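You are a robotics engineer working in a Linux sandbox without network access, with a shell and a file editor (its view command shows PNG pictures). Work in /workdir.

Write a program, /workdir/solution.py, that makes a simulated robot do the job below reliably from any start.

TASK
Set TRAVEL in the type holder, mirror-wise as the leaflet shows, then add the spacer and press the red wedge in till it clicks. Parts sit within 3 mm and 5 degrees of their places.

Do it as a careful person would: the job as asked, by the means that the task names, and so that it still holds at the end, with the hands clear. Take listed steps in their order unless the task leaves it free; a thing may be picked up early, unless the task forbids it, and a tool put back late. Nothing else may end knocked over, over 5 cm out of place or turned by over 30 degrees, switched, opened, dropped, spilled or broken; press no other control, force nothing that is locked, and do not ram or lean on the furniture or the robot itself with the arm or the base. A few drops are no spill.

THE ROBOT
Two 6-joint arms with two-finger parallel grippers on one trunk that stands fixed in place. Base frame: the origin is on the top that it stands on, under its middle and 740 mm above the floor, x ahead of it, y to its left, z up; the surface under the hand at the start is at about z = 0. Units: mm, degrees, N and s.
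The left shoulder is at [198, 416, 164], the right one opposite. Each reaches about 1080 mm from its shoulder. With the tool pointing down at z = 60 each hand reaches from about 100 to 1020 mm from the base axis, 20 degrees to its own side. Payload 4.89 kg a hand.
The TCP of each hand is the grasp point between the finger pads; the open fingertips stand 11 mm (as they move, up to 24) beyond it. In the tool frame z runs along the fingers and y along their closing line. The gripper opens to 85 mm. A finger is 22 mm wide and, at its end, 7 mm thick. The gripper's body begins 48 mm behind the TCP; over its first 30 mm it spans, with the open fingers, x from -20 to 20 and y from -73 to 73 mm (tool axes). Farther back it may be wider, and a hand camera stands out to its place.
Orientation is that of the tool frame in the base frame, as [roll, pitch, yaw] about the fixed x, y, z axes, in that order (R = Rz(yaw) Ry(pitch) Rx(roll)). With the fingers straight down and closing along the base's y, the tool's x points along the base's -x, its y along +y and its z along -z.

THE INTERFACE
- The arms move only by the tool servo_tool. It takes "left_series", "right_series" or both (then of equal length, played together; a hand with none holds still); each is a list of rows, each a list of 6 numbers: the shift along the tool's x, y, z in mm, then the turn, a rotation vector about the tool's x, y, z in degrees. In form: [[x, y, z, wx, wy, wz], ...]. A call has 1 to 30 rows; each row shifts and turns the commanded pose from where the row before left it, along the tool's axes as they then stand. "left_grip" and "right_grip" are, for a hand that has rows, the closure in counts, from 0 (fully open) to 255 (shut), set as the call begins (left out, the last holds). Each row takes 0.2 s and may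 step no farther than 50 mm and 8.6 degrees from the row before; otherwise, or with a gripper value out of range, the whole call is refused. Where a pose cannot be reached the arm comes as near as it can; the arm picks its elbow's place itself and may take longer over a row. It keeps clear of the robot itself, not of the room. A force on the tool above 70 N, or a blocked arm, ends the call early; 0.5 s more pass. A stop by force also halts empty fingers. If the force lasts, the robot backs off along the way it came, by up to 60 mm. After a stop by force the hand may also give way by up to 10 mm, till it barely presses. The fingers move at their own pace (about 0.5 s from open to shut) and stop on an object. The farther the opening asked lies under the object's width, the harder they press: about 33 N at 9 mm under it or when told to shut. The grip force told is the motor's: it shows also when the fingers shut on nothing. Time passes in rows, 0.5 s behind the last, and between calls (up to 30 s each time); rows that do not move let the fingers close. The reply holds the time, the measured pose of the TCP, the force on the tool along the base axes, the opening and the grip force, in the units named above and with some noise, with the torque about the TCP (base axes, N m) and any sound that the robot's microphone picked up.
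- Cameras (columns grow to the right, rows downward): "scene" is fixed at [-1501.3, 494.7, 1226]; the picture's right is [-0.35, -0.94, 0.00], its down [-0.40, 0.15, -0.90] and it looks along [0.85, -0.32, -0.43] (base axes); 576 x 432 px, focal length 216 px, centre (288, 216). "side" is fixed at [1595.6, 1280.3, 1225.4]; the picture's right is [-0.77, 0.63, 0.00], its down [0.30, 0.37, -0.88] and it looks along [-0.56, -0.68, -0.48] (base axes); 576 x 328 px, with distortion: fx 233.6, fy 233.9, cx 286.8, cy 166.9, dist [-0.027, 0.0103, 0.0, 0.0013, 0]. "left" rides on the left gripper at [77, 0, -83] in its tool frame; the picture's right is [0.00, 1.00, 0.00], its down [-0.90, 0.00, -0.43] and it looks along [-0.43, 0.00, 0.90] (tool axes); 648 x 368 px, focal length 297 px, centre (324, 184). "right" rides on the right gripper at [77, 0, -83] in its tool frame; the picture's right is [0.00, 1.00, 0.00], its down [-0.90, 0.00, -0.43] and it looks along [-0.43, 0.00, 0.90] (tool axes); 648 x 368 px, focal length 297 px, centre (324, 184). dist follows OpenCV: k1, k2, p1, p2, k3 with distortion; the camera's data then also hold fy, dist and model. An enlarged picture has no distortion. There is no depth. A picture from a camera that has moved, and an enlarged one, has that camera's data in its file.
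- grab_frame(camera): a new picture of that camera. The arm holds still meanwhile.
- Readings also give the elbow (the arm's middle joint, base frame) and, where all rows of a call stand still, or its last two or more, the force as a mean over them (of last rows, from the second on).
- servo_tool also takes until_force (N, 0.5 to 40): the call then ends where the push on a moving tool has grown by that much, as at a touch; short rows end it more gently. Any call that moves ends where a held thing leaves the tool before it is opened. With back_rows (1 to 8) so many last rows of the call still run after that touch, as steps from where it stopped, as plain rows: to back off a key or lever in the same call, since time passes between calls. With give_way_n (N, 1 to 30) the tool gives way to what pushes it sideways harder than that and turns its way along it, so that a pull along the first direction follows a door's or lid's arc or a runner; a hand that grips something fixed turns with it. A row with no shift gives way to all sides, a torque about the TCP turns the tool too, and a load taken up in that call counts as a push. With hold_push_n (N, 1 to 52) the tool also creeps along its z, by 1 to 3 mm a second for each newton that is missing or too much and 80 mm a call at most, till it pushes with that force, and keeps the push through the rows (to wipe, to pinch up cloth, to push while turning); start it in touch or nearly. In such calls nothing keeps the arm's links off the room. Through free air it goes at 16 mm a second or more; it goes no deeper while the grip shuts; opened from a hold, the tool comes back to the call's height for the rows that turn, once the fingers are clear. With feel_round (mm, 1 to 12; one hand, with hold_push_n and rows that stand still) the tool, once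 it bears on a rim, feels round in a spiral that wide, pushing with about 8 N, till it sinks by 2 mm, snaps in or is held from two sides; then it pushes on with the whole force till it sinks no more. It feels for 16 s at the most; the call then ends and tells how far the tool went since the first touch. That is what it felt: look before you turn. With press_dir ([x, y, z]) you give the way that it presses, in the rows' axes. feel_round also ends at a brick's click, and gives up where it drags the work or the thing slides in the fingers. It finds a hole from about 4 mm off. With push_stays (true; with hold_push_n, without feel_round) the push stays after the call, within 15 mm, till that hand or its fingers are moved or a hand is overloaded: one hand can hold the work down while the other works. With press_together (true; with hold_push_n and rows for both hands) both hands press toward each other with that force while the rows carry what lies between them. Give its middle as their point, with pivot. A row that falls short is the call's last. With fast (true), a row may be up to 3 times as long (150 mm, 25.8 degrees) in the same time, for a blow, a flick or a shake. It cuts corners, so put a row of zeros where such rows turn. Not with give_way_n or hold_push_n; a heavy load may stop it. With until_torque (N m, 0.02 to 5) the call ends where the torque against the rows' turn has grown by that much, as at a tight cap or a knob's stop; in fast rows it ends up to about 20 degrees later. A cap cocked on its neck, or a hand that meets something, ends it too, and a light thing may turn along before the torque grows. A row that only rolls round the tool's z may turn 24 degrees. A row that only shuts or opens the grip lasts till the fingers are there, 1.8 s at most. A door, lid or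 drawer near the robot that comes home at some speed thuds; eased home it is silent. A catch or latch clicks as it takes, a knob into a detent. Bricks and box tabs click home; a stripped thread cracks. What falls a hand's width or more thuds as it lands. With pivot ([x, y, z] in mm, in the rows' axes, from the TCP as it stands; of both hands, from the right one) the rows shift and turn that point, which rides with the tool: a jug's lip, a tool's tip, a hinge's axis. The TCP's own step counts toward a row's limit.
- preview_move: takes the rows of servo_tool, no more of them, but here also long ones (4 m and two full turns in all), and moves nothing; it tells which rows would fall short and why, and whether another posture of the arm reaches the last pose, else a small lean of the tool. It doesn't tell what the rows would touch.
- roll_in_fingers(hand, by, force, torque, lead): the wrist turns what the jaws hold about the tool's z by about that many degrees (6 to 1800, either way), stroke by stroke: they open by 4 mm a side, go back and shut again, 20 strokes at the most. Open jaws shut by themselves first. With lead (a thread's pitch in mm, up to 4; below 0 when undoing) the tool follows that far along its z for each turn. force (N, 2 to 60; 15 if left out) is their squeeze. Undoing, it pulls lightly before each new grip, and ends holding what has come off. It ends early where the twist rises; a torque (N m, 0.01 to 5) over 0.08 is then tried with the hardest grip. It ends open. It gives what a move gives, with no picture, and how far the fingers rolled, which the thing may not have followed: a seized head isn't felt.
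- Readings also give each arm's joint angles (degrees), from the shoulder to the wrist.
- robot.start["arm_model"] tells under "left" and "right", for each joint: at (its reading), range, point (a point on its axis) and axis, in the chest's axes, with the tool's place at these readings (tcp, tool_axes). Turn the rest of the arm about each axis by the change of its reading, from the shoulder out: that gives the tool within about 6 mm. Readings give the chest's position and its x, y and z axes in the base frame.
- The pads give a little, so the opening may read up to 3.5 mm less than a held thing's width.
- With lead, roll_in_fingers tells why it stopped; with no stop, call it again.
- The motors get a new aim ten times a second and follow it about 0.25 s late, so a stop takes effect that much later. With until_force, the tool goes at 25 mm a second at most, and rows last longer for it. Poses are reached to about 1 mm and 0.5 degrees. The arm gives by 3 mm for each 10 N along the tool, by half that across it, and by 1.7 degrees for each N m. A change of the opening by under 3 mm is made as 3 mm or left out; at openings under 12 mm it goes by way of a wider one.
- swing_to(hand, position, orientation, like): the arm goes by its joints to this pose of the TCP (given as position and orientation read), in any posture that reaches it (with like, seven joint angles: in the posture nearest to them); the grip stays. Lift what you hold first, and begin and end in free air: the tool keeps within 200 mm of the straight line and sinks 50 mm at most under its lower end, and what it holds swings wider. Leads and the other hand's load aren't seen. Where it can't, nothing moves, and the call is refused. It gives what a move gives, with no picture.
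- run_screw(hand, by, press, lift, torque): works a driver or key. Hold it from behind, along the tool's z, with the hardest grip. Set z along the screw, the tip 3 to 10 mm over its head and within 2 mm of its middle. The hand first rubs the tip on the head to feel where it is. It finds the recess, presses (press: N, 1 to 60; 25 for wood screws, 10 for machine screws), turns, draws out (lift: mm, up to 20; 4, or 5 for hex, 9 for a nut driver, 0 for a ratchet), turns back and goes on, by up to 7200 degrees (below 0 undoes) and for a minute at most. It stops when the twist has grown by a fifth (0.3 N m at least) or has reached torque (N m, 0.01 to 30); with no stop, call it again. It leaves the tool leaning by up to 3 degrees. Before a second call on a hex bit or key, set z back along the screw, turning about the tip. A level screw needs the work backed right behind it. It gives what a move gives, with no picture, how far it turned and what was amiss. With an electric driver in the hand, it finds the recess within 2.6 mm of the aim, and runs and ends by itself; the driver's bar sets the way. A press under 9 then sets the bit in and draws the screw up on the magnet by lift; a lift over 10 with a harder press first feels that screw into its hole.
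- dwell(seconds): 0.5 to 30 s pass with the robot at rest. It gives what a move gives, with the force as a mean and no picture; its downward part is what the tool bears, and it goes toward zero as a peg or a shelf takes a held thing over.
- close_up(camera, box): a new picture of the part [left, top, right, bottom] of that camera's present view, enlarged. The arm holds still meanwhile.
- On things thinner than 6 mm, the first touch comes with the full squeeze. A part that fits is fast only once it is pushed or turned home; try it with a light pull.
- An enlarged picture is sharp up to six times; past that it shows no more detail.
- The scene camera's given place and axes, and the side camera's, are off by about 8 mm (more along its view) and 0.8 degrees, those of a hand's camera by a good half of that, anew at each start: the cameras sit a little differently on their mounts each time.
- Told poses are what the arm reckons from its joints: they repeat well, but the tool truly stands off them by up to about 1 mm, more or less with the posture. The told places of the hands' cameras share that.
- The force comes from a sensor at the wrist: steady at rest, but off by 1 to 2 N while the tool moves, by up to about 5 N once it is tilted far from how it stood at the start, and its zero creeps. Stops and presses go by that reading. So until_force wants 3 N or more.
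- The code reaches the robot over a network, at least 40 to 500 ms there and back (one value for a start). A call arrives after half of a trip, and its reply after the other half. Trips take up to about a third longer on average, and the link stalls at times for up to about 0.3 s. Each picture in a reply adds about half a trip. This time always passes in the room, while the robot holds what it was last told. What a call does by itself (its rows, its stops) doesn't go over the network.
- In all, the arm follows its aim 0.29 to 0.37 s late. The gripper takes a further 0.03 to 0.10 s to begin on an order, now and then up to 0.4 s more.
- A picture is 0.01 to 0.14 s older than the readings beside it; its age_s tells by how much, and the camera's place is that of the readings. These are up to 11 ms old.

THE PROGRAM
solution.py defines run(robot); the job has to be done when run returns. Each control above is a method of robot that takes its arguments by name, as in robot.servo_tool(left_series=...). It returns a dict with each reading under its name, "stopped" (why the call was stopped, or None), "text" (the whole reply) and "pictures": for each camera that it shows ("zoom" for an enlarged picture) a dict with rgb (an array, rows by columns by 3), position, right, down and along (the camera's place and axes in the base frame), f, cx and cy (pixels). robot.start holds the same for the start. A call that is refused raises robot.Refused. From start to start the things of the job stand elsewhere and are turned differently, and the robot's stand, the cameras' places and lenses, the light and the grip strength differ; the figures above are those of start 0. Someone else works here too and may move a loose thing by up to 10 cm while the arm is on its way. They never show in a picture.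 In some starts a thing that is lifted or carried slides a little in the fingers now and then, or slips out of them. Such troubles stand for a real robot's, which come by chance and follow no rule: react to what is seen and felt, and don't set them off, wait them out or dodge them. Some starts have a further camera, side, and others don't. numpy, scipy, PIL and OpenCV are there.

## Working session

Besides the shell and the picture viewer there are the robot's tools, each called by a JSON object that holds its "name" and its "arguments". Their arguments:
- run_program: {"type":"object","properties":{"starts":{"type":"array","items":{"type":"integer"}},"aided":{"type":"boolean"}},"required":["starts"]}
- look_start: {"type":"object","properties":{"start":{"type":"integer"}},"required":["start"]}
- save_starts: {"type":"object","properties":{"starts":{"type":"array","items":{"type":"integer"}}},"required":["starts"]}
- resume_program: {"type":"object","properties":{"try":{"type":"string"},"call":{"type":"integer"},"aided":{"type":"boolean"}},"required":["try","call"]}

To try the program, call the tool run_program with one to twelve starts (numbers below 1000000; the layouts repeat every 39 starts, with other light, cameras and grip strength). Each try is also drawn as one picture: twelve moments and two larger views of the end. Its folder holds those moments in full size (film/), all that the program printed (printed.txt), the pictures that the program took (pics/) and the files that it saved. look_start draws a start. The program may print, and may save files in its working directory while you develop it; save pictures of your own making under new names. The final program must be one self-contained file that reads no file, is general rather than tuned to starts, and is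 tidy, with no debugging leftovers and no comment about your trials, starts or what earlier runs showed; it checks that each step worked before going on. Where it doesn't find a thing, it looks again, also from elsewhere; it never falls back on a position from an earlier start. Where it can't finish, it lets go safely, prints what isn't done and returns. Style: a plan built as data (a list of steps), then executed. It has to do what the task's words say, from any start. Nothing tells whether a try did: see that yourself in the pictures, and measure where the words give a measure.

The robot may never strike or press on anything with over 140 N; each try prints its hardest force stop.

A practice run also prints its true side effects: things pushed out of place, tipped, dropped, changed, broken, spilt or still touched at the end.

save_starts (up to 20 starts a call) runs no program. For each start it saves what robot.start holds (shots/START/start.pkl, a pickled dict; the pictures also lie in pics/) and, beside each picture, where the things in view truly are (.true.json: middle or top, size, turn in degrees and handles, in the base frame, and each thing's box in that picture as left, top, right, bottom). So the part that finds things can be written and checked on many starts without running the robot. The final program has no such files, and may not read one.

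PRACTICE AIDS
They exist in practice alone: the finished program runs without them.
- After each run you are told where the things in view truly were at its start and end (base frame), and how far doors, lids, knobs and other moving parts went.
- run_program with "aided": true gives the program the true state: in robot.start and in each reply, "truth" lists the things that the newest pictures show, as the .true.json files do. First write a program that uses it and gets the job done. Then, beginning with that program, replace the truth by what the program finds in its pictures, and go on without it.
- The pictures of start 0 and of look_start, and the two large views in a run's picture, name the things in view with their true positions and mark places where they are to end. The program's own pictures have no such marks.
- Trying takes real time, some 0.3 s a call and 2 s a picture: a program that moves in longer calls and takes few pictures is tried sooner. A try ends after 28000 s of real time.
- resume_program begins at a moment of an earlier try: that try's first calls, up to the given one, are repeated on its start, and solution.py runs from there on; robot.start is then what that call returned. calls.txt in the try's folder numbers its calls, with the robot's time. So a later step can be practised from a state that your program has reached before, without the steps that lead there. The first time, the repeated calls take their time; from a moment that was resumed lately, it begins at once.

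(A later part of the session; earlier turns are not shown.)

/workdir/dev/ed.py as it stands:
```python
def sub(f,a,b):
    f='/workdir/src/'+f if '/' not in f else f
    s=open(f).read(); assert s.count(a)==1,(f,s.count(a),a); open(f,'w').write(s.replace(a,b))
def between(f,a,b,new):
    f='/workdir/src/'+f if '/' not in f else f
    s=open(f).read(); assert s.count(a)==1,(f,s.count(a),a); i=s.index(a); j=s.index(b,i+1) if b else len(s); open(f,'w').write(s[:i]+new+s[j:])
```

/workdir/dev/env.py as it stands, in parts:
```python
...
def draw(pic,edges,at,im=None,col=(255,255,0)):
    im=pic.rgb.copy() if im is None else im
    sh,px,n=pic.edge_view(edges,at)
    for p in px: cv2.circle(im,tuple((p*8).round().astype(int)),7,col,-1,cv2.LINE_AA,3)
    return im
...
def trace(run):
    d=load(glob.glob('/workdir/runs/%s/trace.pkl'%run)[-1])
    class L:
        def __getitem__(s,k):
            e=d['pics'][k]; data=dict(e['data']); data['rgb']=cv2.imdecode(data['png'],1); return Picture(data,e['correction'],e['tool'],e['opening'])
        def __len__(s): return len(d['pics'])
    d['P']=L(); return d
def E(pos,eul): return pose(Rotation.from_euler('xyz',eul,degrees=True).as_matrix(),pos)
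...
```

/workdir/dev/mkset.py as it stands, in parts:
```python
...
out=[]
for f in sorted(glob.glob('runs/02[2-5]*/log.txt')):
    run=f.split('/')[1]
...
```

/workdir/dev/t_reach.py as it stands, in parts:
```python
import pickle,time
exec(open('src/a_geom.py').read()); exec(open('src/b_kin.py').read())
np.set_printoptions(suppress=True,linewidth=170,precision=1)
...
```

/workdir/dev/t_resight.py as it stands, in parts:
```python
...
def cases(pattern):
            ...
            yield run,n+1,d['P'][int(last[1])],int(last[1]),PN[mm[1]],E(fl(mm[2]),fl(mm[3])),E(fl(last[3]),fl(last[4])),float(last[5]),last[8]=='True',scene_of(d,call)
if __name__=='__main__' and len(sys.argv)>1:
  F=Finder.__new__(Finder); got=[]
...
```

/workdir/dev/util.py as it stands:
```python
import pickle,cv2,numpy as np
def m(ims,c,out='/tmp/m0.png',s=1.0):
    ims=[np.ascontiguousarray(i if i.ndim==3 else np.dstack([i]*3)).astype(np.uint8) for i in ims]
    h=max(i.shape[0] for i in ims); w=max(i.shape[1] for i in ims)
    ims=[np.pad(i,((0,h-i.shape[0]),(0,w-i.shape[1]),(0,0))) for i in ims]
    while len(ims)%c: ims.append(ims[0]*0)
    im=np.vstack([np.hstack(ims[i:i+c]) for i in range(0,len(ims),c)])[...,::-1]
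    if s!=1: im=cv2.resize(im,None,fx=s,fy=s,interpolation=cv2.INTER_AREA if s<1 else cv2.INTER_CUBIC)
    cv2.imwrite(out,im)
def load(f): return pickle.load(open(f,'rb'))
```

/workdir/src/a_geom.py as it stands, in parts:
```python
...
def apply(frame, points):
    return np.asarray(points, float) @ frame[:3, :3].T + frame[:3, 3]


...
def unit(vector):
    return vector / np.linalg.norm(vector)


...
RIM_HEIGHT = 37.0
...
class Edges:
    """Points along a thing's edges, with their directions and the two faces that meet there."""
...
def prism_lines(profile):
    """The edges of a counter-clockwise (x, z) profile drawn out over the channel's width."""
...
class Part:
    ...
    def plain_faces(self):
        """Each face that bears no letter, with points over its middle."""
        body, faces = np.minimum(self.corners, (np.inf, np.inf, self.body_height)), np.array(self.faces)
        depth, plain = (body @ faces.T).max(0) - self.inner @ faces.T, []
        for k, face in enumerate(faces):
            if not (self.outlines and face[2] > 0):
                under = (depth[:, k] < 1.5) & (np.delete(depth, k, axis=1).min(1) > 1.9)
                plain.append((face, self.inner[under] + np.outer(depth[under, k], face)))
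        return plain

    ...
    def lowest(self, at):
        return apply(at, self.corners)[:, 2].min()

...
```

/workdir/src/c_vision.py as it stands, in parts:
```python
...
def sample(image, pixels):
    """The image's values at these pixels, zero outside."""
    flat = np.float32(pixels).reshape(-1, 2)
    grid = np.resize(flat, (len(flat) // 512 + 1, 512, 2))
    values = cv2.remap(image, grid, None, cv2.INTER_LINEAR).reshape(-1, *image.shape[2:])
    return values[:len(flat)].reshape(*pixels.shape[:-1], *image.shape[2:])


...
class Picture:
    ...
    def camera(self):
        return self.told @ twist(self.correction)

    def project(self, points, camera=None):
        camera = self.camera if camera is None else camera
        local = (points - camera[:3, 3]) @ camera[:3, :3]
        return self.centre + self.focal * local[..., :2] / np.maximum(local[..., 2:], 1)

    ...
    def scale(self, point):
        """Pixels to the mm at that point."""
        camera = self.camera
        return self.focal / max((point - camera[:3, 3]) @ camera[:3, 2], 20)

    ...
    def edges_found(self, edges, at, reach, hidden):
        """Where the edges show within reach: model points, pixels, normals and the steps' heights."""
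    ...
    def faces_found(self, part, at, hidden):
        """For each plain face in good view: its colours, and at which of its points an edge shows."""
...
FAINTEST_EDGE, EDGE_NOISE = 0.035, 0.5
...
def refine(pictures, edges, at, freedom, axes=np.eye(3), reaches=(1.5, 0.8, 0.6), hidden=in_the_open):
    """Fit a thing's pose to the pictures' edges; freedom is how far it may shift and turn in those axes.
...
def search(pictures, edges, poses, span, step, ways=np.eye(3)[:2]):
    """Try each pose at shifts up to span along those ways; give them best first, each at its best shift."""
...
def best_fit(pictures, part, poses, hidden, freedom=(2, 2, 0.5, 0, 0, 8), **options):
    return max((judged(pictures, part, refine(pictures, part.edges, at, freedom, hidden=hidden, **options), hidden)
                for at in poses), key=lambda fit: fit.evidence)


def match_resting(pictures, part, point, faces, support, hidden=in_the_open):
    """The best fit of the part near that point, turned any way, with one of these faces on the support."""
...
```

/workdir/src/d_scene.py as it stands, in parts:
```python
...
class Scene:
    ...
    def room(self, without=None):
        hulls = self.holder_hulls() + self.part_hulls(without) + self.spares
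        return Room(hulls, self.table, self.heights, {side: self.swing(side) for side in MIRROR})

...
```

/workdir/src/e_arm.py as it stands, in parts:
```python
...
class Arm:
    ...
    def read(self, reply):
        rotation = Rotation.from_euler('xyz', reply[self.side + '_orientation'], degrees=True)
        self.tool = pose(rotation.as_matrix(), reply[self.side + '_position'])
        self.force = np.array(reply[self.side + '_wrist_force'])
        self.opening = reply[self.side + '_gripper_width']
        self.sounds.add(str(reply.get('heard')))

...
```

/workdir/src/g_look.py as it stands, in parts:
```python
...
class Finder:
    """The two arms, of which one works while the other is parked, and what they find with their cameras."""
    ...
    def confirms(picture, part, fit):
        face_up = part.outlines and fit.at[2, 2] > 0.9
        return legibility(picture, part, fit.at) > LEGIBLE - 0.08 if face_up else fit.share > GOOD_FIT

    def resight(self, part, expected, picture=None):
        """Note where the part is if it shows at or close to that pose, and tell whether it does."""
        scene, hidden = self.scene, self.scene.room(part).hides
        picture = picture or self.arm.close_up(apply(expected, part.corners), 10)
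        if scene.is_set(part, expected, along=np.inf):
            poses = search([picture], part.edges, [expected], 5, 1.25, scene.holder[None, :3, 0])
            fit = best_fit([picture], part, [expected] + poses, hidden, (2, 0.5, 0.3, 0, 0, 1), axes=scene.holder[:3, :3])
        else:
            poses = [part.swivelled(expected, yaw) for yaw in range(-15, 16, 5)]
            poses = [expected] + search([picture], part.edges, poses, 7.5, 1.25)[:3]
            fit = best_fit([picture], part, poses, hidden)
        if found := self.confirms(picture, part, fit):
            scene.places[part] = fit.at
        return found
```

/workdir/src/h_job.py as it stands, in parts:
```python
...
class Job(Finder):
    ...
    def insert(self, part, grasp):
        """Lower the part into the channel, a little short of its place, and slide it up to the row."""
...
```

View /tmp/m0.png

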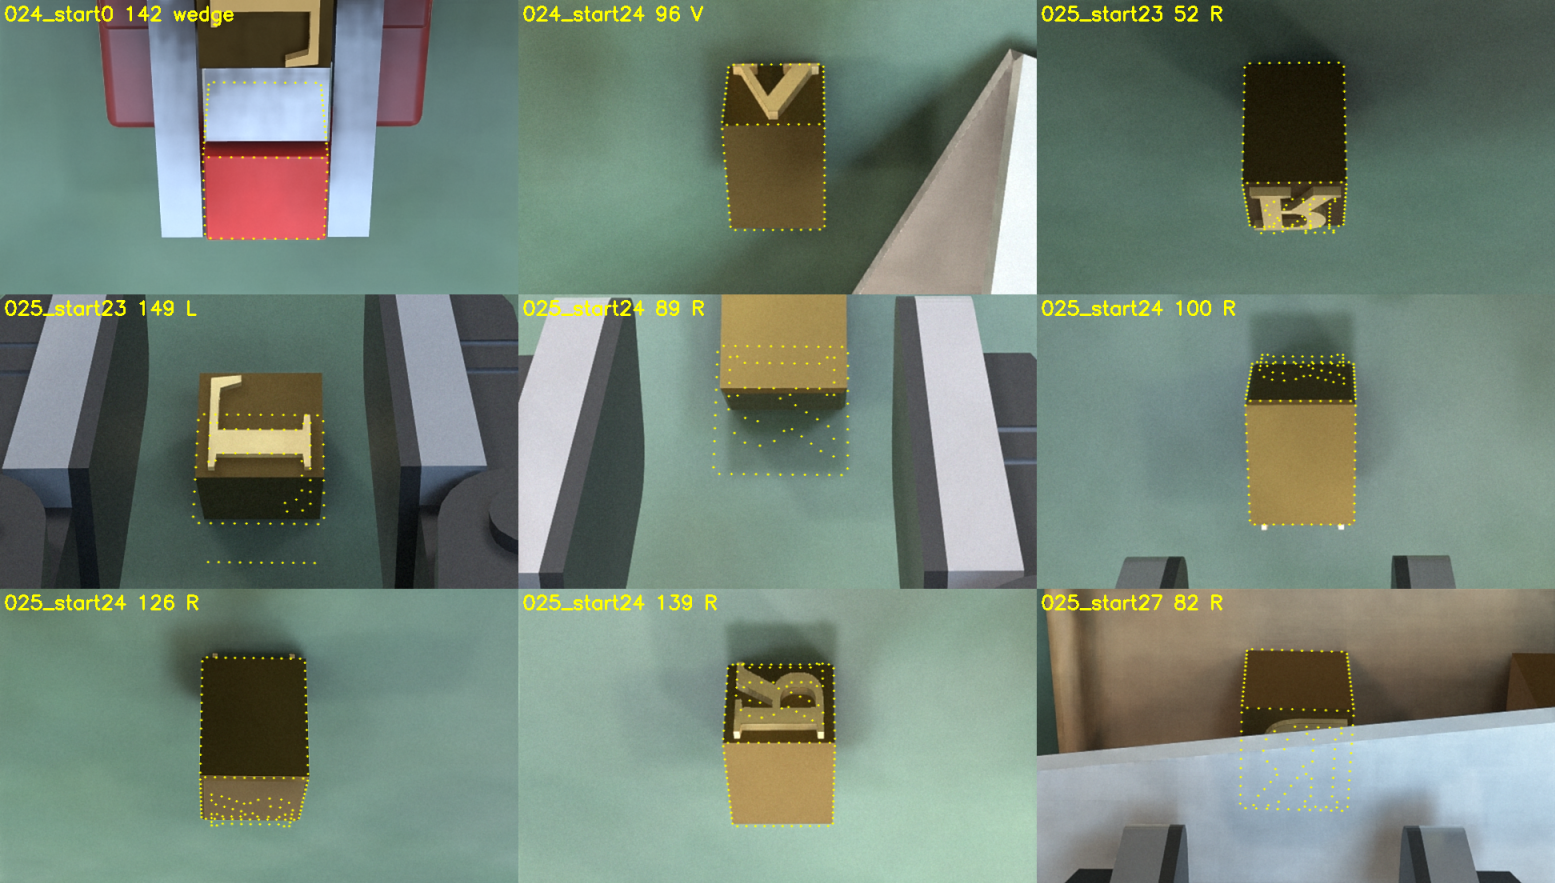

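```bash
cd /workdir && cat > /tmp/e3.py <<'EOF'
import sys; sys.path.insert(0,'dev')
from ed import *
sub('a_geom.py',"(depth[:, k] < 1.5)","(depth[:, k] < 1.6)")
sub('g_look.py','''            fit = best_fit([picture], part, poses, hidden)
''','''            fit = best_fit([picture], part, poses, hidden)
            if fit.share < 0.9 or not self.confirms(picture, part, fit):
                other = match_resting([picture], part, apply(expected, part.middle), part.faces, part.lowest(expected), hidden)
                fit = other if other.evidence > fit.evidence + 12 else fit
''')
EOF
python /tmp/e3.py; time python dev/t_resight.py '02[45]*' 2>&1 | grep -v " chan "
```

```text
024_start0 477 pic 90 spacer up old 0.68 False new 0.69 -13 True  vs exp [ 0.7  0.6 -0.1  0.   0.   1.9]
024_start0 777 pic 137 wedge lying old 0.82 True new 1.00 34 True  vs exp [ -0.1  -0.   23.6   0.  167.1  -0.2]
024_start10 418 pic 66 wedge lying old 0.82 True new 1.00 34 True  vs exp [  0.1  -0.2  22.6  -0.  167.1   0.1]
024_start24 491 pic 96 V lying old 1.00 True new 0.85 79 True leg 0.10 vs exp [  -0.2   -0.2   22.3 -180.    -0.    -0.4]
024_start24 1017 pic 175 spacer up old 0.26 False new 0.26 -18 False  vs exp [-4.2  5.4  0.   0.   0.  -2.1]
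025_start1 464 pic 86 spacer up old 0.75 True new 0.69 -89 True  vs exp [  0.1  -0.2  20.   -1.2 180.    0. ]
025_start23 265 pic 52 R up old 0.66 False new 0.85 87 True leg 0.48 vs exp [  -0.3   -1.4   -0.4   -0.    -0.  -179.9]
025_start23 294 pic 61 R up old 0.00 False new 0.06 -112 False leg 0.00 vs exp [-2.4  4.3 -0.   0.   0.  -4.2]
025_start23 807 pic 147 L lying old 0.78 True new 0.90 91 True leg 0.16 vs exp [   0.2   -0.6    0.1    0.     1.  -180. ]
025_start23 824 pic 149 L up old 0.52 False new 1.00 87 True leg 0.85 vs exp [  0.8   0.3  -0.    0.    0.  179.7]
025_start24 242 pic 48 T up old 0.00 False new 0.00 -inf False leg 0.00 vs exp [-0.  0.  0.  0.  0. -0.]
025_start24 427 pic 87 R lying old 0.74 True new 0.97 100 True leg 0.35 vs exp [   0.1   -0.2   -1.6    0.    -0.3 -180. ]
025_start24 443 pic 89 R up old 0.34 False new 0.34 -27 False leg 0.00 vs exp [ 4.8 -1.4 -0.   0.   0.  -0.7]
025_start24 489 pic 100 R lying old 0.68 False new 0.94 71 True leg 0.00 vs exp [   0.2    0.2   22.1 -179.9   -0.     0. ]
025_start24 520 pic 110 R lying old 0.68 False new 0.95 73 True leg 0.00 vs exp [   0.1   -0.    22.2    0.  -180.     0.5]
025_start24 602 pic 126 R up old 0.65 False new 0.94 53 True leg 0.00 vs exp [  -1.2   -0.7   23.7 -180.     0.8    0. ]
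025_start24 663 pic 139 R lying old 0.65 False new 0.86 82 True leg 0.14 vs exp [   0.2    0.8   -2.1    0.    -0.2 -180. ]
025_start27 359 pic 82 R up old 0.46 False new 0.46 -11 False leg 0.00 vs exp [ 0.5  0.4 -0.1  0.   0.  -1.1]
025_start32 458 pic 75 wedge lying old 0.82 True new 1.00 52 True  vs exp [  0.3  -0.2  21.9  -0.  167.1   0.1]
545
spacer 0 [0.26 0.69 0.69 0.77 0.8  0.85 0.85 0.85 0.87 0.87 0.88 0.89 0.89 0.91]
spacer 1 [0.76 0.78 0.8  0.84 0.87 0.89 0.9  0.9  0.91 0.91 0.92 0.94 0.94 0.95]
wedge 0 [0.78 0.82 0.82 0.84 0.86 0.86 0.86 0.87 0.89 0.89 0.91 0.92 0.92 0.92]
wedge 1 [0.67 0.74 0.87 0.88 0.89 0.92 0.94 0.96 0.96 0.96 0.97 0.97 0.97 0.98]
real	0m52.769s
user	0m51.408s
sys	0m1.490s
```

```bash
cd /workdir && cat > /tmp/t2.py <<'EOF'
exec(open('/workdir/dev/t_resight.py').read().split("if __name__")[0])
want={('024_start0',90),('024_start0',137),('024_start10',66),('025_start1',86),('025_start32',75),('025_start24',89)}
ims=[]
F=Finder.__new__(Finder)
for run,line,pic,k,part,exp,old,share,ok,sc in cases('02[45]*'):
    if (run,k) in want:
        F.scene=sc; F.resight(part,exp,pic); new=sc.places.get(part,exp)
        h=sc.room(part).hides
        f=refine([pic],part.edges,old,(2,2,.5,0,0,8),hidden=h); print(run,k,f.share,f.evidence,[(len(t),e.sum()) for t,e in pic.faces_found(part,f.at,h)],[(len(t),e.sum()) for t,e in pic.faces_found(part,new,h)])
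        ims.append(cv2.putText(draw(pic,part.edges,new,draw(pic,part.edges,old),(0,255,255)),run+' %d %s'%(k,part.name),(5,25),0,.8,(255,255,0),2))
m(ims,3,s=.9)
EOF
python /tmp/t2.py
```

```text
024_start0 90 0.6666666666666666 25 [(54, np.int64(21)), (99, np.int64(0))] [(54, np.int64(21)), (99, np.int64(0))]
024_start0 137 0.819672131147541 39 [(117, np.int64(9))] [(126, np.int64(9))]
024_start10 66 0.819672131147541 39 [(117, np.int64(9))] [(126, np.int64(9))]
025_start1 86 0.7333333333333333 35 [(54, np.int64(25)), (99, np.int64(43))] [(54, np.int64(21)), (99, np.int64(38))]
025_start24 89 0.3333333333333333 -29 [] [(117, np.int64(50))]
025_start32 75 0.819672131147541 39 [(117, np.int64(1))] [(126, np.int64(0))]
```

View /tmp/m0.png

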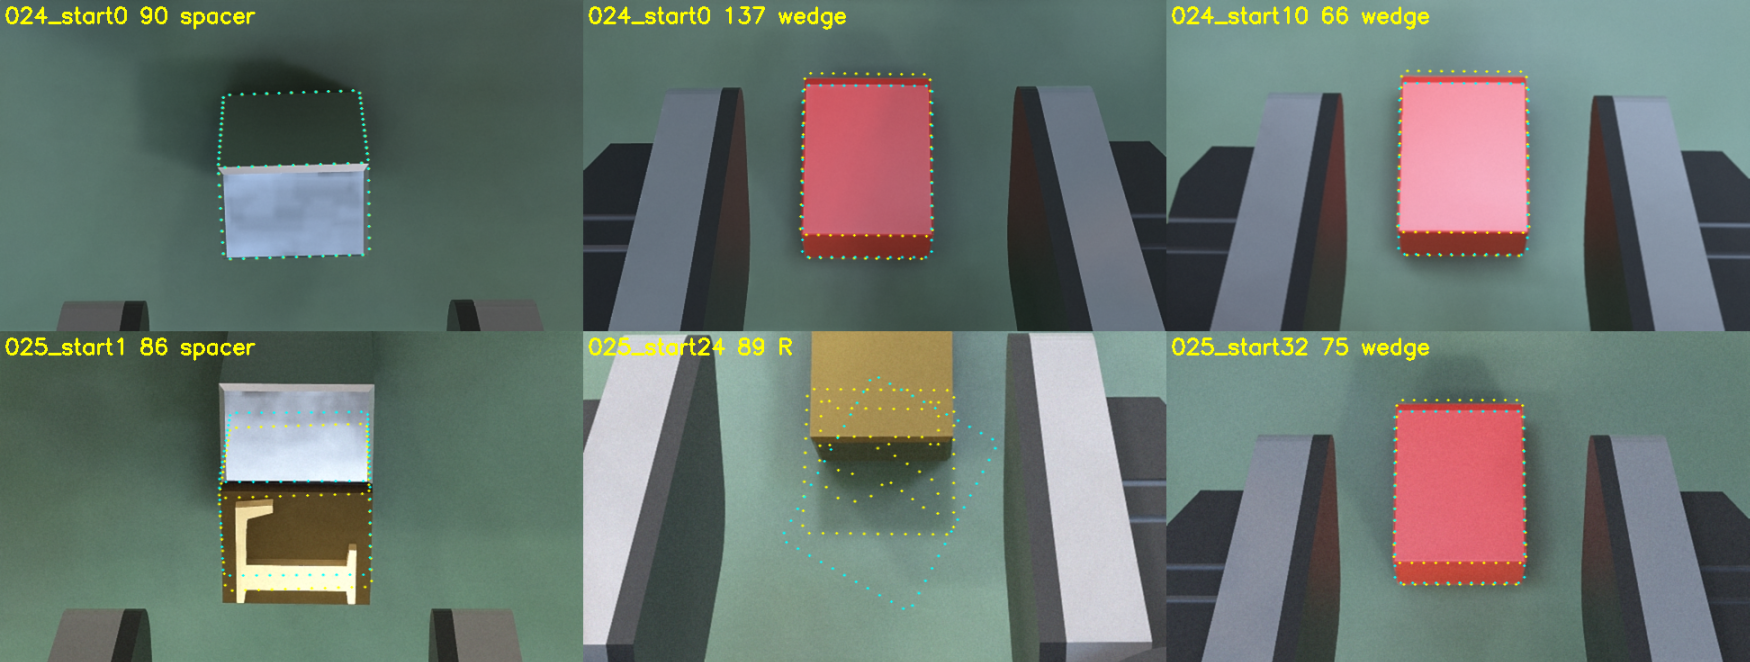

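```bash
cd /workdir && for r in 025_start10 025_start19 025_start32 025_start23; do grep -n -A22 "inspect wedge" runs/$r/log.txt | grep "confirms\|inspect" | head -3 | cut -c1-150; done; grep -A12 "inspect wedge" runs/025_start10/log.txt | grep " pic " | head -8;  grep -A12 "inspect wedge" runs/025_start19/log.txt | grep " pic " | head -8; grep -A12 "inspect spacer" runs/025_start19/log.txt | grep " pic " | head -8
```

```text
114:  66.9 inspect wedge [147.55  94.91   4.03]
125-  87.0      confirms pic24 wedge Fit([157.9  96.6   2. ][ -0.  -77.1  10.7] 0.83 164)  True 
132-  96.4 inspect spacer [ 42.73 208.08   9.91]
114:  87.3 inspect wedge [367.28 222.01   4.19]
124- 101.4      confirms pic29 wedge Fit([373.2 211.8   2.1][ -0.  -77.1 -58.4] 0.85 193)  True 
132- 111.5      confirms pic34 T Fit([262.7 736.1   4.9][  0.   0. -71.] 0.99 117) leg 0.77 True 
141:  84.6 inspect wedge [213.97 352.57   2.92]
151- 103.7      confirms pic29 wedge Fit([214.6 341.9   1.2][ -0.  -77.1 -84.6] 0.71 89)  True 
141:  82.5 inspect wedge [114.33 246.77   4.13]
152- 103.9      confirms pic29 wedge Fit([125.2 247.4   2.1][  0.  -77.1   8.8] 0.84 155)  True 
160- 114.1      confirms pic34 T Fit([137.  670.4   4.8][  0.    0.  -88.3] 1.00 120) leg 0.77 True 
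  73.8    pic 23 f 297
  74.5    pic 24 f 1336
  78.8    pic 25 f 297
  79.5    pic 26 f 1783
  84.2    pic 27 f 297
  84.8    pic 28 f 1781
  90.8    pic 28 f 297
  91.3    pic 29 f 1268
  94.1    pic 30 f 297
  94.6    pic 31 f 1781
  98.8    pic 32 f 297
  99.4    pic 33 f 1783
  77.2    pic 22 f 297
  77.8    pic 23 f 1256
  81.3    pic 24 f 297
  81.9    pic 25 f 1423
  85.3    pic 26 f 297
 527.2    pic 89 f 297
 527.7    pic 90 f 1783
 530.7    pic 91 f 297
```

```bash
cd /workdir && cat > /tmp/t3.py <<'EOF'
exec(open('/workdir/dev/env.py').read())
ims=[]
for run,ks,pt in (('025_start10',(24,26,28),[147.55,94.91,4.03]),('025_start19',(29,31,33),[367.28,222.01,4.19]),('025_start32',(29,31,33),[213.97,352.57,2.92])):
    d=trace(run); P=[d['P'][k] for k in ks]; part=PN['wedge']; T=d['holder'][2,3]-RIM_HEIGHT
    for face in part.faces:
        f=match_resting(P,part,np.array(pt),[face],T); print(run,face,'%.2f'%f.share,f.evidence)
    f=match_resting(P,part,np.array(pt),part.faces,T)
    for p in P:
        c=p.project(apply(f.at,part.middle)).astype(int); im=draw(p,part.edges,f.at); 
        ims.append(cv2.resize(cv2.getRectSubPix(im,(260,200),(float(c[0]),float(c[1]))),None,fx=2,fy=2,interpolation=cv2.INTER_CUBIC))
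m(ims,3)
EOF
python /tmp/t3.py
```

```text
025_start10 [ 0.  0. -1.] 0.24 -195
025_start10 [1. 0. 0.] 0.57 -17
025_start10 [0. 0. 1.] 0.37 -149
025_start10 [-0.97  0.   -0.22] 0.80 91
025_start10 [ 0. -1.  0.] 0.23 -261
025_start10 [0. 1. 0.] 0.21 -245
025_start19 [ 0.  0. -1.] 0.20 -219
025_start19 [1. 0. 0.] 0.63 16
025_start19 [0. 0. 1.] 0.41 -131
025_start19 [-0.97  0.   -0.22] 0.85 173
025_start19 [ 0. -1.  0.] 0.31 -210
025_start19 [0. 1. 0.] 0.27 -237
025_start32 [ 0.  0. -1.] 0.41 -81
025_start32 [1. 0. 0.] 0.73 3
025_start32 [0. 0. 1.] 0.39 -80
025_start32 [-0.97  0.   -0.22] 0.72 71
025_start32 [ 0. -1.  0.] 0.38 -170
025_start32 [0. 1. 0.] 0.37 -168
```

View /tmp/m0.png

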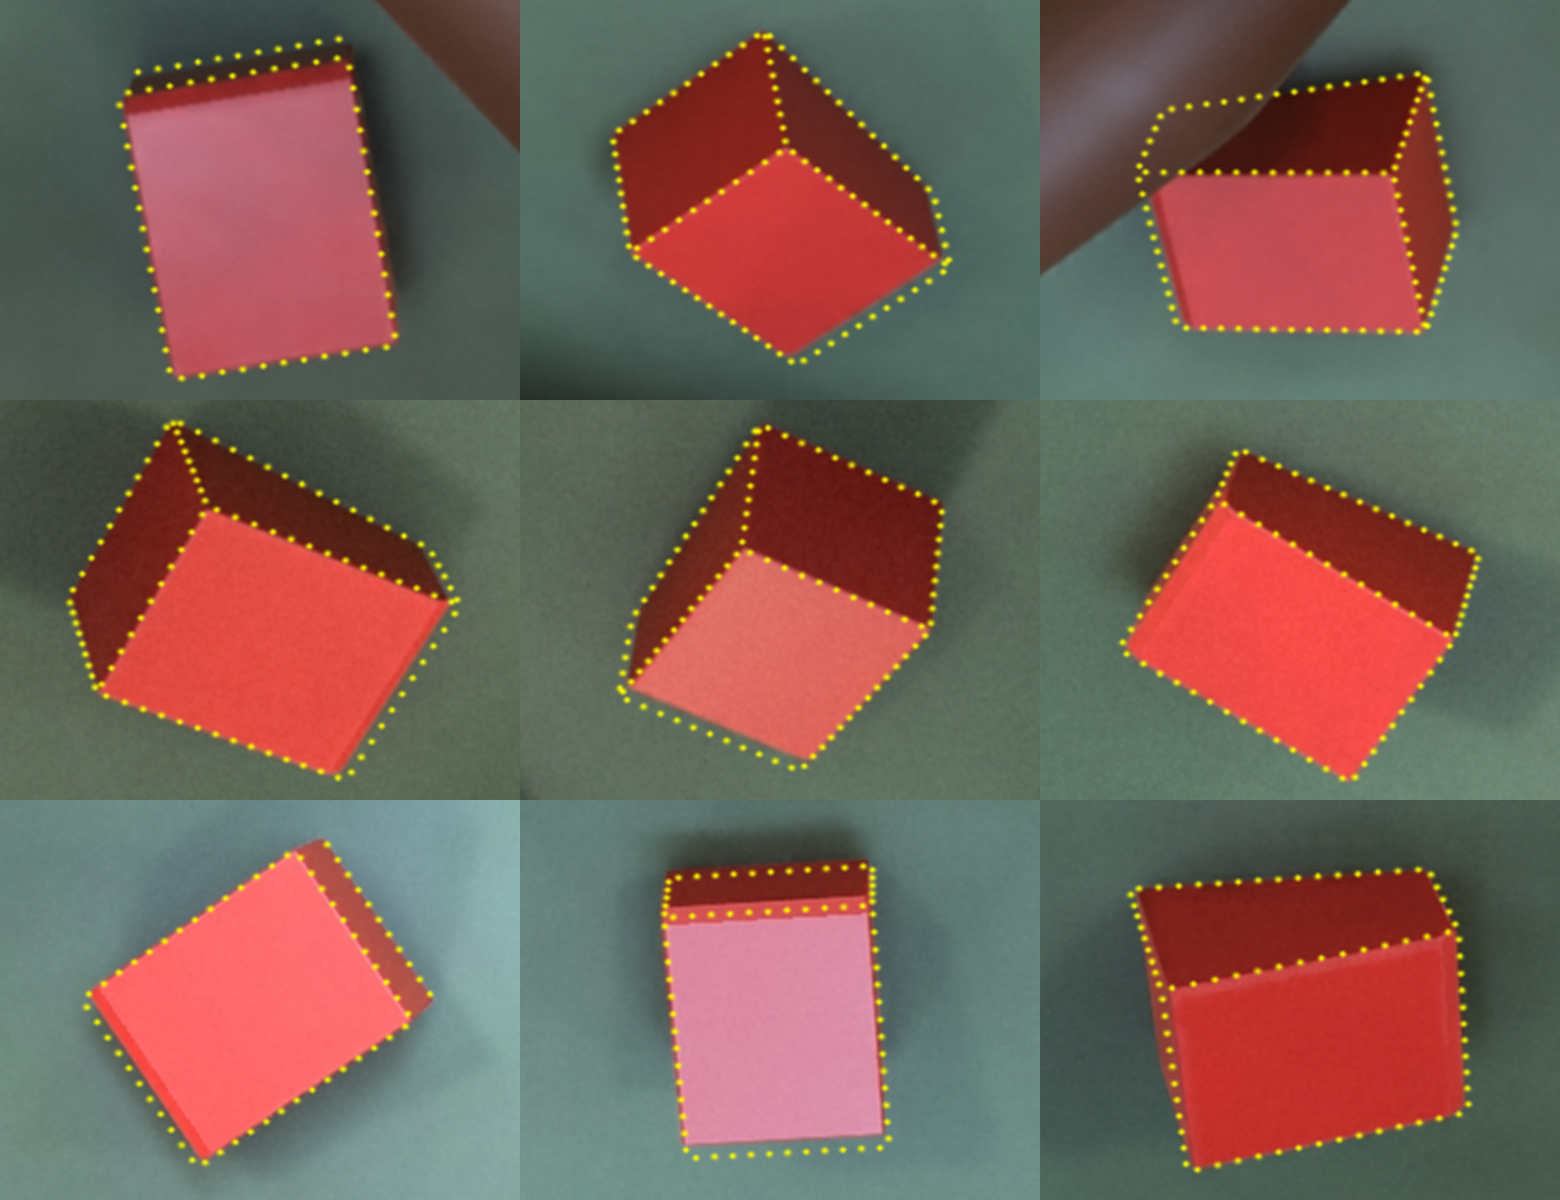

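```bash
cd /workdir && cat > /tmp/t4.py <<'EOF'
exec(open('/workdir/dev/env.py').read())
import re
sets=[]
for f in sorted(glob.glob('runs/02[2-5]*/log.txt')):
    run=f.split('/')[1]; L=open(f).read().split('\n')
    for n,l in enumerate(L):
        if 'inspect wedge' in l:
            ks=[]
            for l2 in L[n+1:n+14]:
                if mm:=re.search(r' pic (\d+) f (\d+)',l2):
                    if int(mm[2])>400: ks.append(int(mm[1]))
                if mm:=re.search(r'confirms pic\d+ wedge Fit\(\[([^\]]*)\]\[([^\]]*)\].*True',l2):
                    d=trace(run); sets.append((run,[d['P'][k] for k in ks],E([float(x) for x in mm[1].split()],[float(x) for x in mm[2].split()]))); break
            break
print(len(sets))
def score(v):
    a,b,c,e,top,back,foot=v
    sl=(back-foot)/22
    prof=np.array([(foot+sl*e,e),(foot+c,0),(6.75-a,0),(6.75,b),(6.75,top),(foot+sl*top,top)],float)
    ed=Edges(prism_lines(prof)[0],1.0)
    tot=0;n=0
    for run,P,at in sets:
        fit=refine(P,ed,at,(2,2,.5,0,0,8))
        for p in P:
            pts,px,nr,st=p.edges_found(ed,fit.at,0.8,in_the_open)
            miss=((p.project(apply(fit.at,pts))-px)*nr).sum(1)/p.scale(at[:3,3])
            tot+=((st>FAINTEST_EDGE)/(1+(miss/.25)**2)).sum(); n+=len(pts)
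    return tot/n
v=np.array([1,1.5,1,1.5,22,-6.75,-1.7]); best=score(v); print(score([.01,.01,.01,.01,22,-6.75,-1.7]),best)
for step in (.5,.25):
  for it in range(2):
    for k in range(7):
        for s in (1,-1):
            while True:
                w=v.copy(); w[k]+=s*step
                if k<4 and w[k]<.05: break
                sc=score(w)
                if sc>best+1e-4: v,best=w,sc
                else: break
    print(v,best,flush=True)
EOF
time python /tmp/t4.py
```

```text
17
0.6513218684289752 0.6986077609069187
[ 1.5   1.5   1.5   0.5  22.   -6.75 -1.7 ] 0.711671813272611
[ 1.5   1.5   1.5   0.5  22.   -6.75 -1.7 ] 0.711671813272611
[ 1.5   1.75  1.5   1.   22.   -6.75 -1.7 ] 0.7160393959103946
[ 2.    1.75  1.5   1.   22.   -7.   -1.7 ] 0.7188534331818756
real	0m10.896s
user	0m10.205s
sys	0m0.861s
```

```bash
cd /workdir && cat > /tmp/t5.py <<'EOF'
exec(open('/tmp/t4.py').read().split('def score')[0])
c=[]
for run,P,at in sets:
    for p in P:
        v=unit(apply(np.linalg.inv(at),p.camera[:3,3])-PN['wedge'].middle)
        c.append((abs(v[1])*1+.5*max(-v[2],0),run,p,at))
c.sort(key=lambda e:-e[0]); ims=[]
for s,run,p,at in c[:24:4]:
    cc=p.project(apply(at,PN['wedge'].middle)); sc=p.scale(at[:3,3]); w=int(36*sc)
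    im=cv2.resize(cv2.getRectSubPix(p.rgb,(w,w),(float(cc[0]),float(cc[1]))),(520,520),interpolation=cv2.INTER_CUBIC)
    ims.append((255*(im/255.)**.6).astype(np.uint8))
m(ims,3)
EOF
python /tmp/t5.py
```

```text
17
```

View /tmp/m0.png

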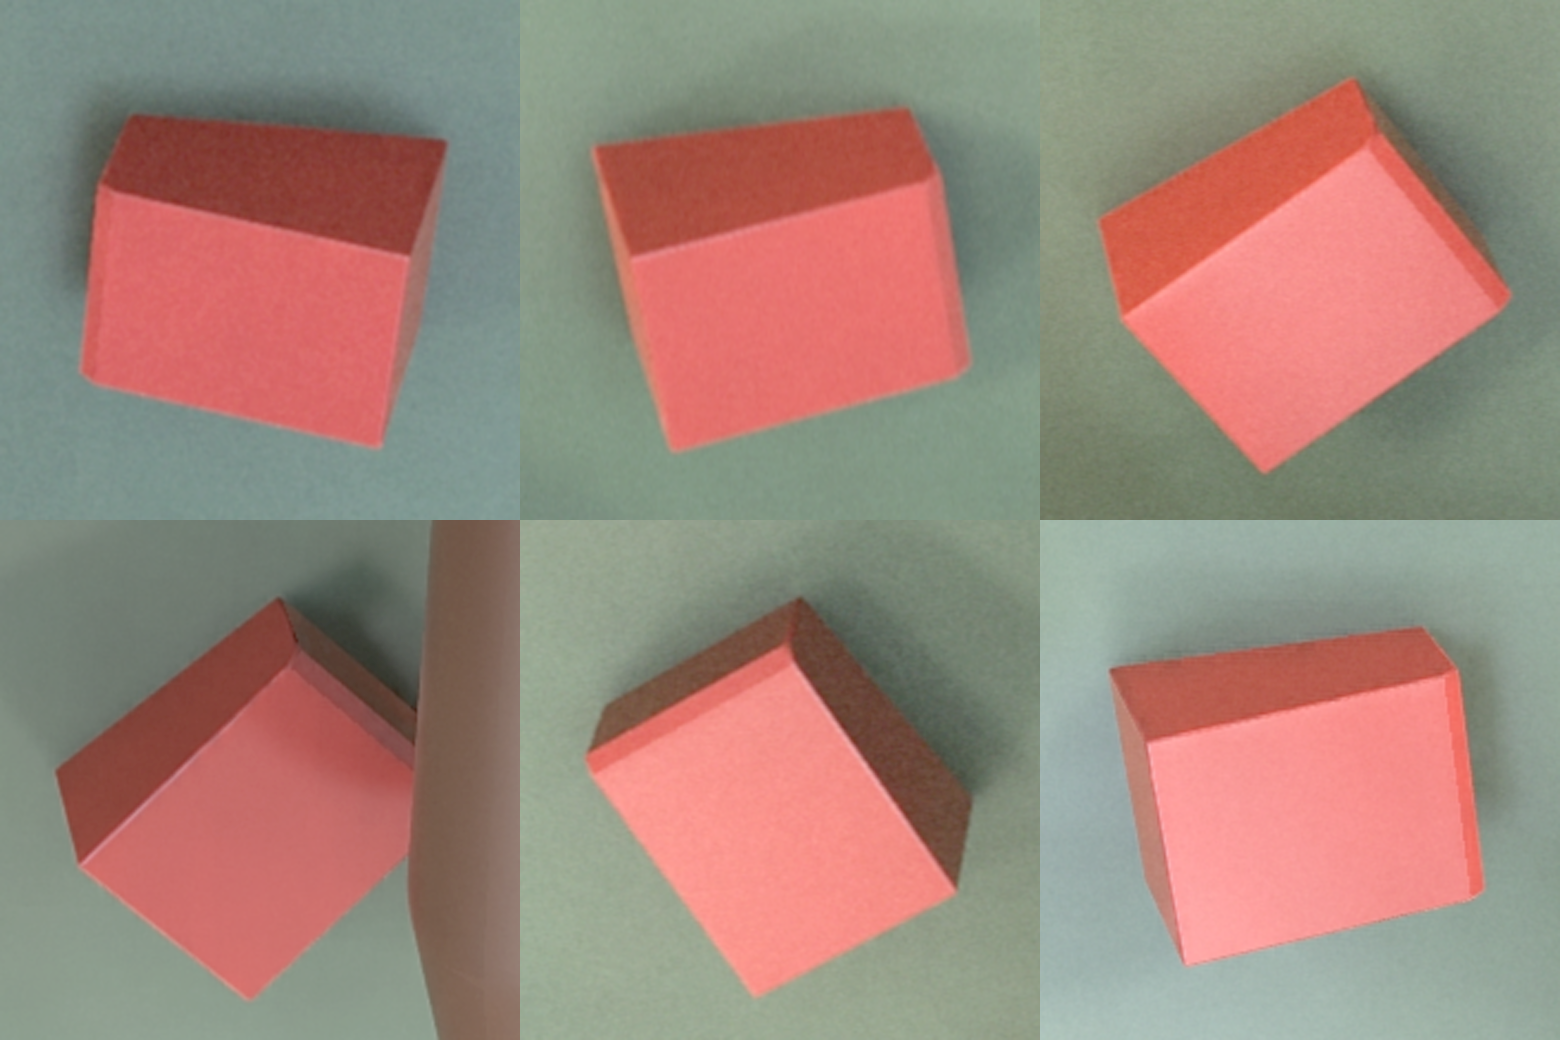

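```bash
cd /workdir && cat > /tmp/t6.py <<'EOF'
exec(open('/tmp/t4.py').read().split('v=np.array')[0])
for v in ([1.5,1.5,.01,.01,22,-6.75,-1.7],[1.5,1.5,1.5,1.5,22,-6.75,-1.7],[1,1.5,.01,.01,22,-6.75,-1.7],[1.2,1.2,.01,.01,22,-6.75,-1.7],[1.5,1.5,.01,.01,21.7,-6.75,-1.7],[1.5,1.5,.01,.01,22,-6.75,-1.2],[1.5,1.5,.01,.01,22,-6.75,-2.2],[1.5,1.5,.01,.01,22,-7.2,-1.7]): print(v,score(v))
C=load('dev/confirms.pkl'); ims=[]
L=[e for e in C if e['part']=='spacer' and abs(e['at'][2,2])<.9 and e['share']>.6]; print([(e['run'],e['pic']) for e in L])
U=[e for e in C if e['part']=='spacer' and abs(e['at'][2,2])>.9 and e['at'][2,3]<10 and e['ok']]
for e in (L+U[::5])[:12]:
    p=trace(e['run'])['P'][e['pic']]; at=e['at']
    cc=p.project(apply(at,PN['spacer'].middle)); sc=p.scale(at[:3,3]); w=int(36*sc)
    im=cv2.resize(cv2.getRectSubPix(p.rgb,(w,w),(float(cc[0]),float(cc[1]))),(380,380),interpolation=cv2.INTER_CUBIC)
    ims.append((255*(im/255.)**.7).astype(np.uint8))
m(ims,4)
EOF
python /tmp/t6.py; cat shots/0/pics/*right*.true.json 2>/dev/null | python -c "
import json,sys
d=json.load(sys.stdin)
for t in (d if isinstance(d,list) else d.get('things',d)):
    if 'spac' in str(t) or 'wedge' in str(t): print(t)"
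```

```text
17
[1.5, 1.5, 0.01, 0.01, 22, -6.75, -1.7] 0.7004310712346612
[1.5, 1.5, 1.5, 1.5, 22, -6.75, -1.7] 0.7103370331665603
[1, 1.5, 0.01, 0.01, 22, -6.75, -1.7] 0.6891492709901785
[1.2, 1.2, 0.01, 0.01, 22, -6.75, -1.7] 0.6808771726515472
[1.5, 1.5, 0.01, 0.01, 21.7, -6.75, -1.7] 0.7188071901915031
[1.5, 1.5, 0.01, 0.01, 22, -6.75, -1.2] 0.6912462050218583
[1.5, 1.5, 0.01, 0.01, 22, -6.75, -2.2] 0.6905394959743544
[1.5, 1.5, 0.01, 0.01, 22, -7.2, -1.7] 0.6863141093818915
[('022_start1', 58), ('022_start1', 63), ('022_start1', 70), ('022_start1', 83), ('024_start0', 74), ('024_start0', 79), ('024_start0', 104), ('024_start0', 109), ('024_start24', 181), ('024_start24', 186), ('025_start19', 90), ('025_start19', 95), ('025_start19', 97), ('025_start19', 98), ('025_start23', 167), ('025_start23', 172), ('025_start23', 174), ('025_start23', 175)]
{'name': 'steel spacer', 'centre': [364.0, 285.0, 10.0], 'size': [12.0, 17.0, 20.0], 'yaw': -24.0, 'tilt': 0, 'foot_top_z': [0.0, 21.0], 'box': [565, 0, 600, 14]}
```

View /tmp/m0.png

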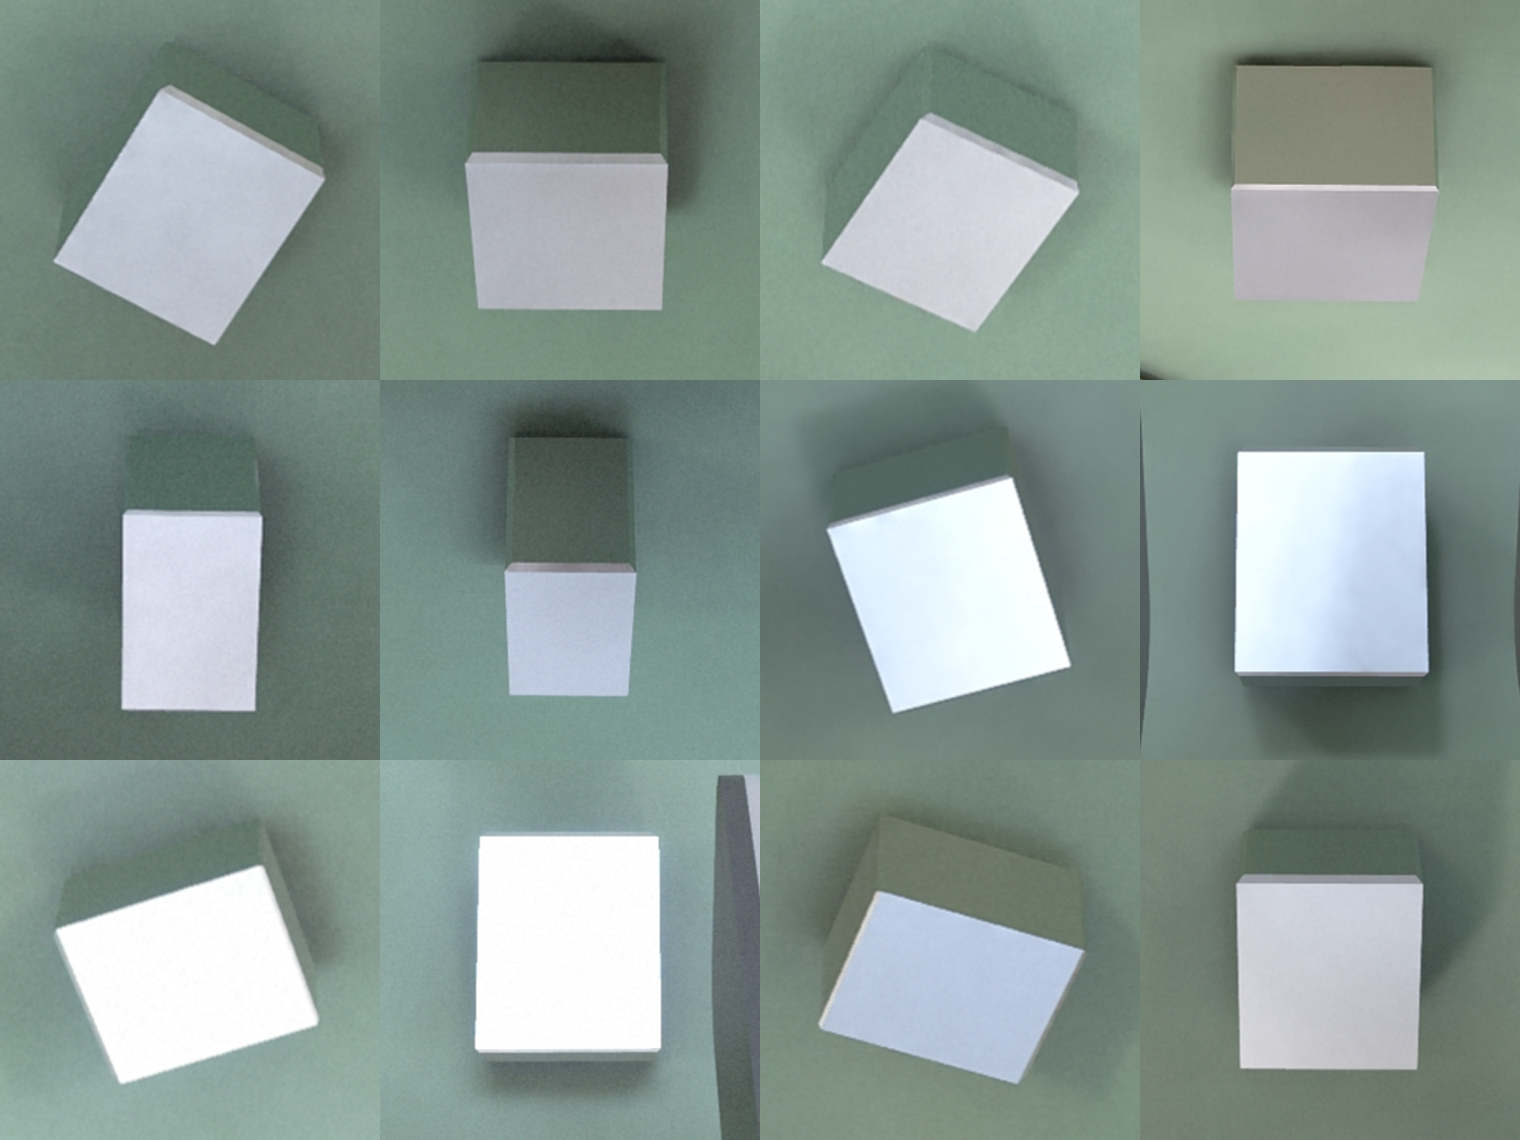

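```bash
cd /workdir && cat > /tmp/t7.py <<'EOF'
exec(open('/workdir/dev/env.py').read())
import re
sets=[]
for f in sorted(glob.glob('runs/02[2-5]*/log.txt')):
    run=f.split('/')[1]; L=open(f).read().split('\n')
    for n,l in enumerate(L):
        if 'inspect spacer' in l:
            ks=[]
            for l2 in L[n+1:n+16]:
                if mm:=re.search(r' pic (\d+) f (\d+)',l2):
                    if int(mm[2])>400: ks.append(int(mm[1]))
                if mm:=re.search(r'confirms pic\d+ spacer Fit\(\[([^\]]*)\]\[([^\]]*)\].*True',l2):
                    d=trace(run); sets.append((run,[d['P'][k] for k in ks],E([float(x) for x in mm[1].split()],[float(x) for x in mm[2].split()]))); break
lying=[s for s in sets if abs(s[2][2,2])<.5]; up=[s for s in sets if abs(s[2][2,2])>.5]
def rect(p,at,face):
    # rectified view of the upper face's plane
    part=PN['spacer']; n=at[2,:3].round(); u=np.array([0,0,1.]) if abs(n[2])<.5 else np.array([1.,0,0]); v=np.cross(n,u)
    h=np.abs(n)@[6,8.5,10]; a,b=np.meshgrid(np.arange(-13,13,.07),np.arange(-11,11,.07))
    pts=part.middle+h*n+a[...,None]*u+b[...,None]*v
    im=sample(p.rgb,p.project(apply(at,pts)))
    for t in range(-12,13): im[:6 if t%5 else 14,int((t+13)/.07)]=(255,255,0)
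    return im
if __name__=='__main__':
  print(len(lying),len(up),[s[0] for s in lying])
  m([rect(p,at,0) for run,P,at in lying[:6]+up[:2] for p in P[:3]],6,s=.72)
EOF
python /tmp/t7.py
```

```text
7 21 ['022_start1', '022_start1', '024_start0', '024_start0', '024_start24', '025_start19', '025_start23']
```

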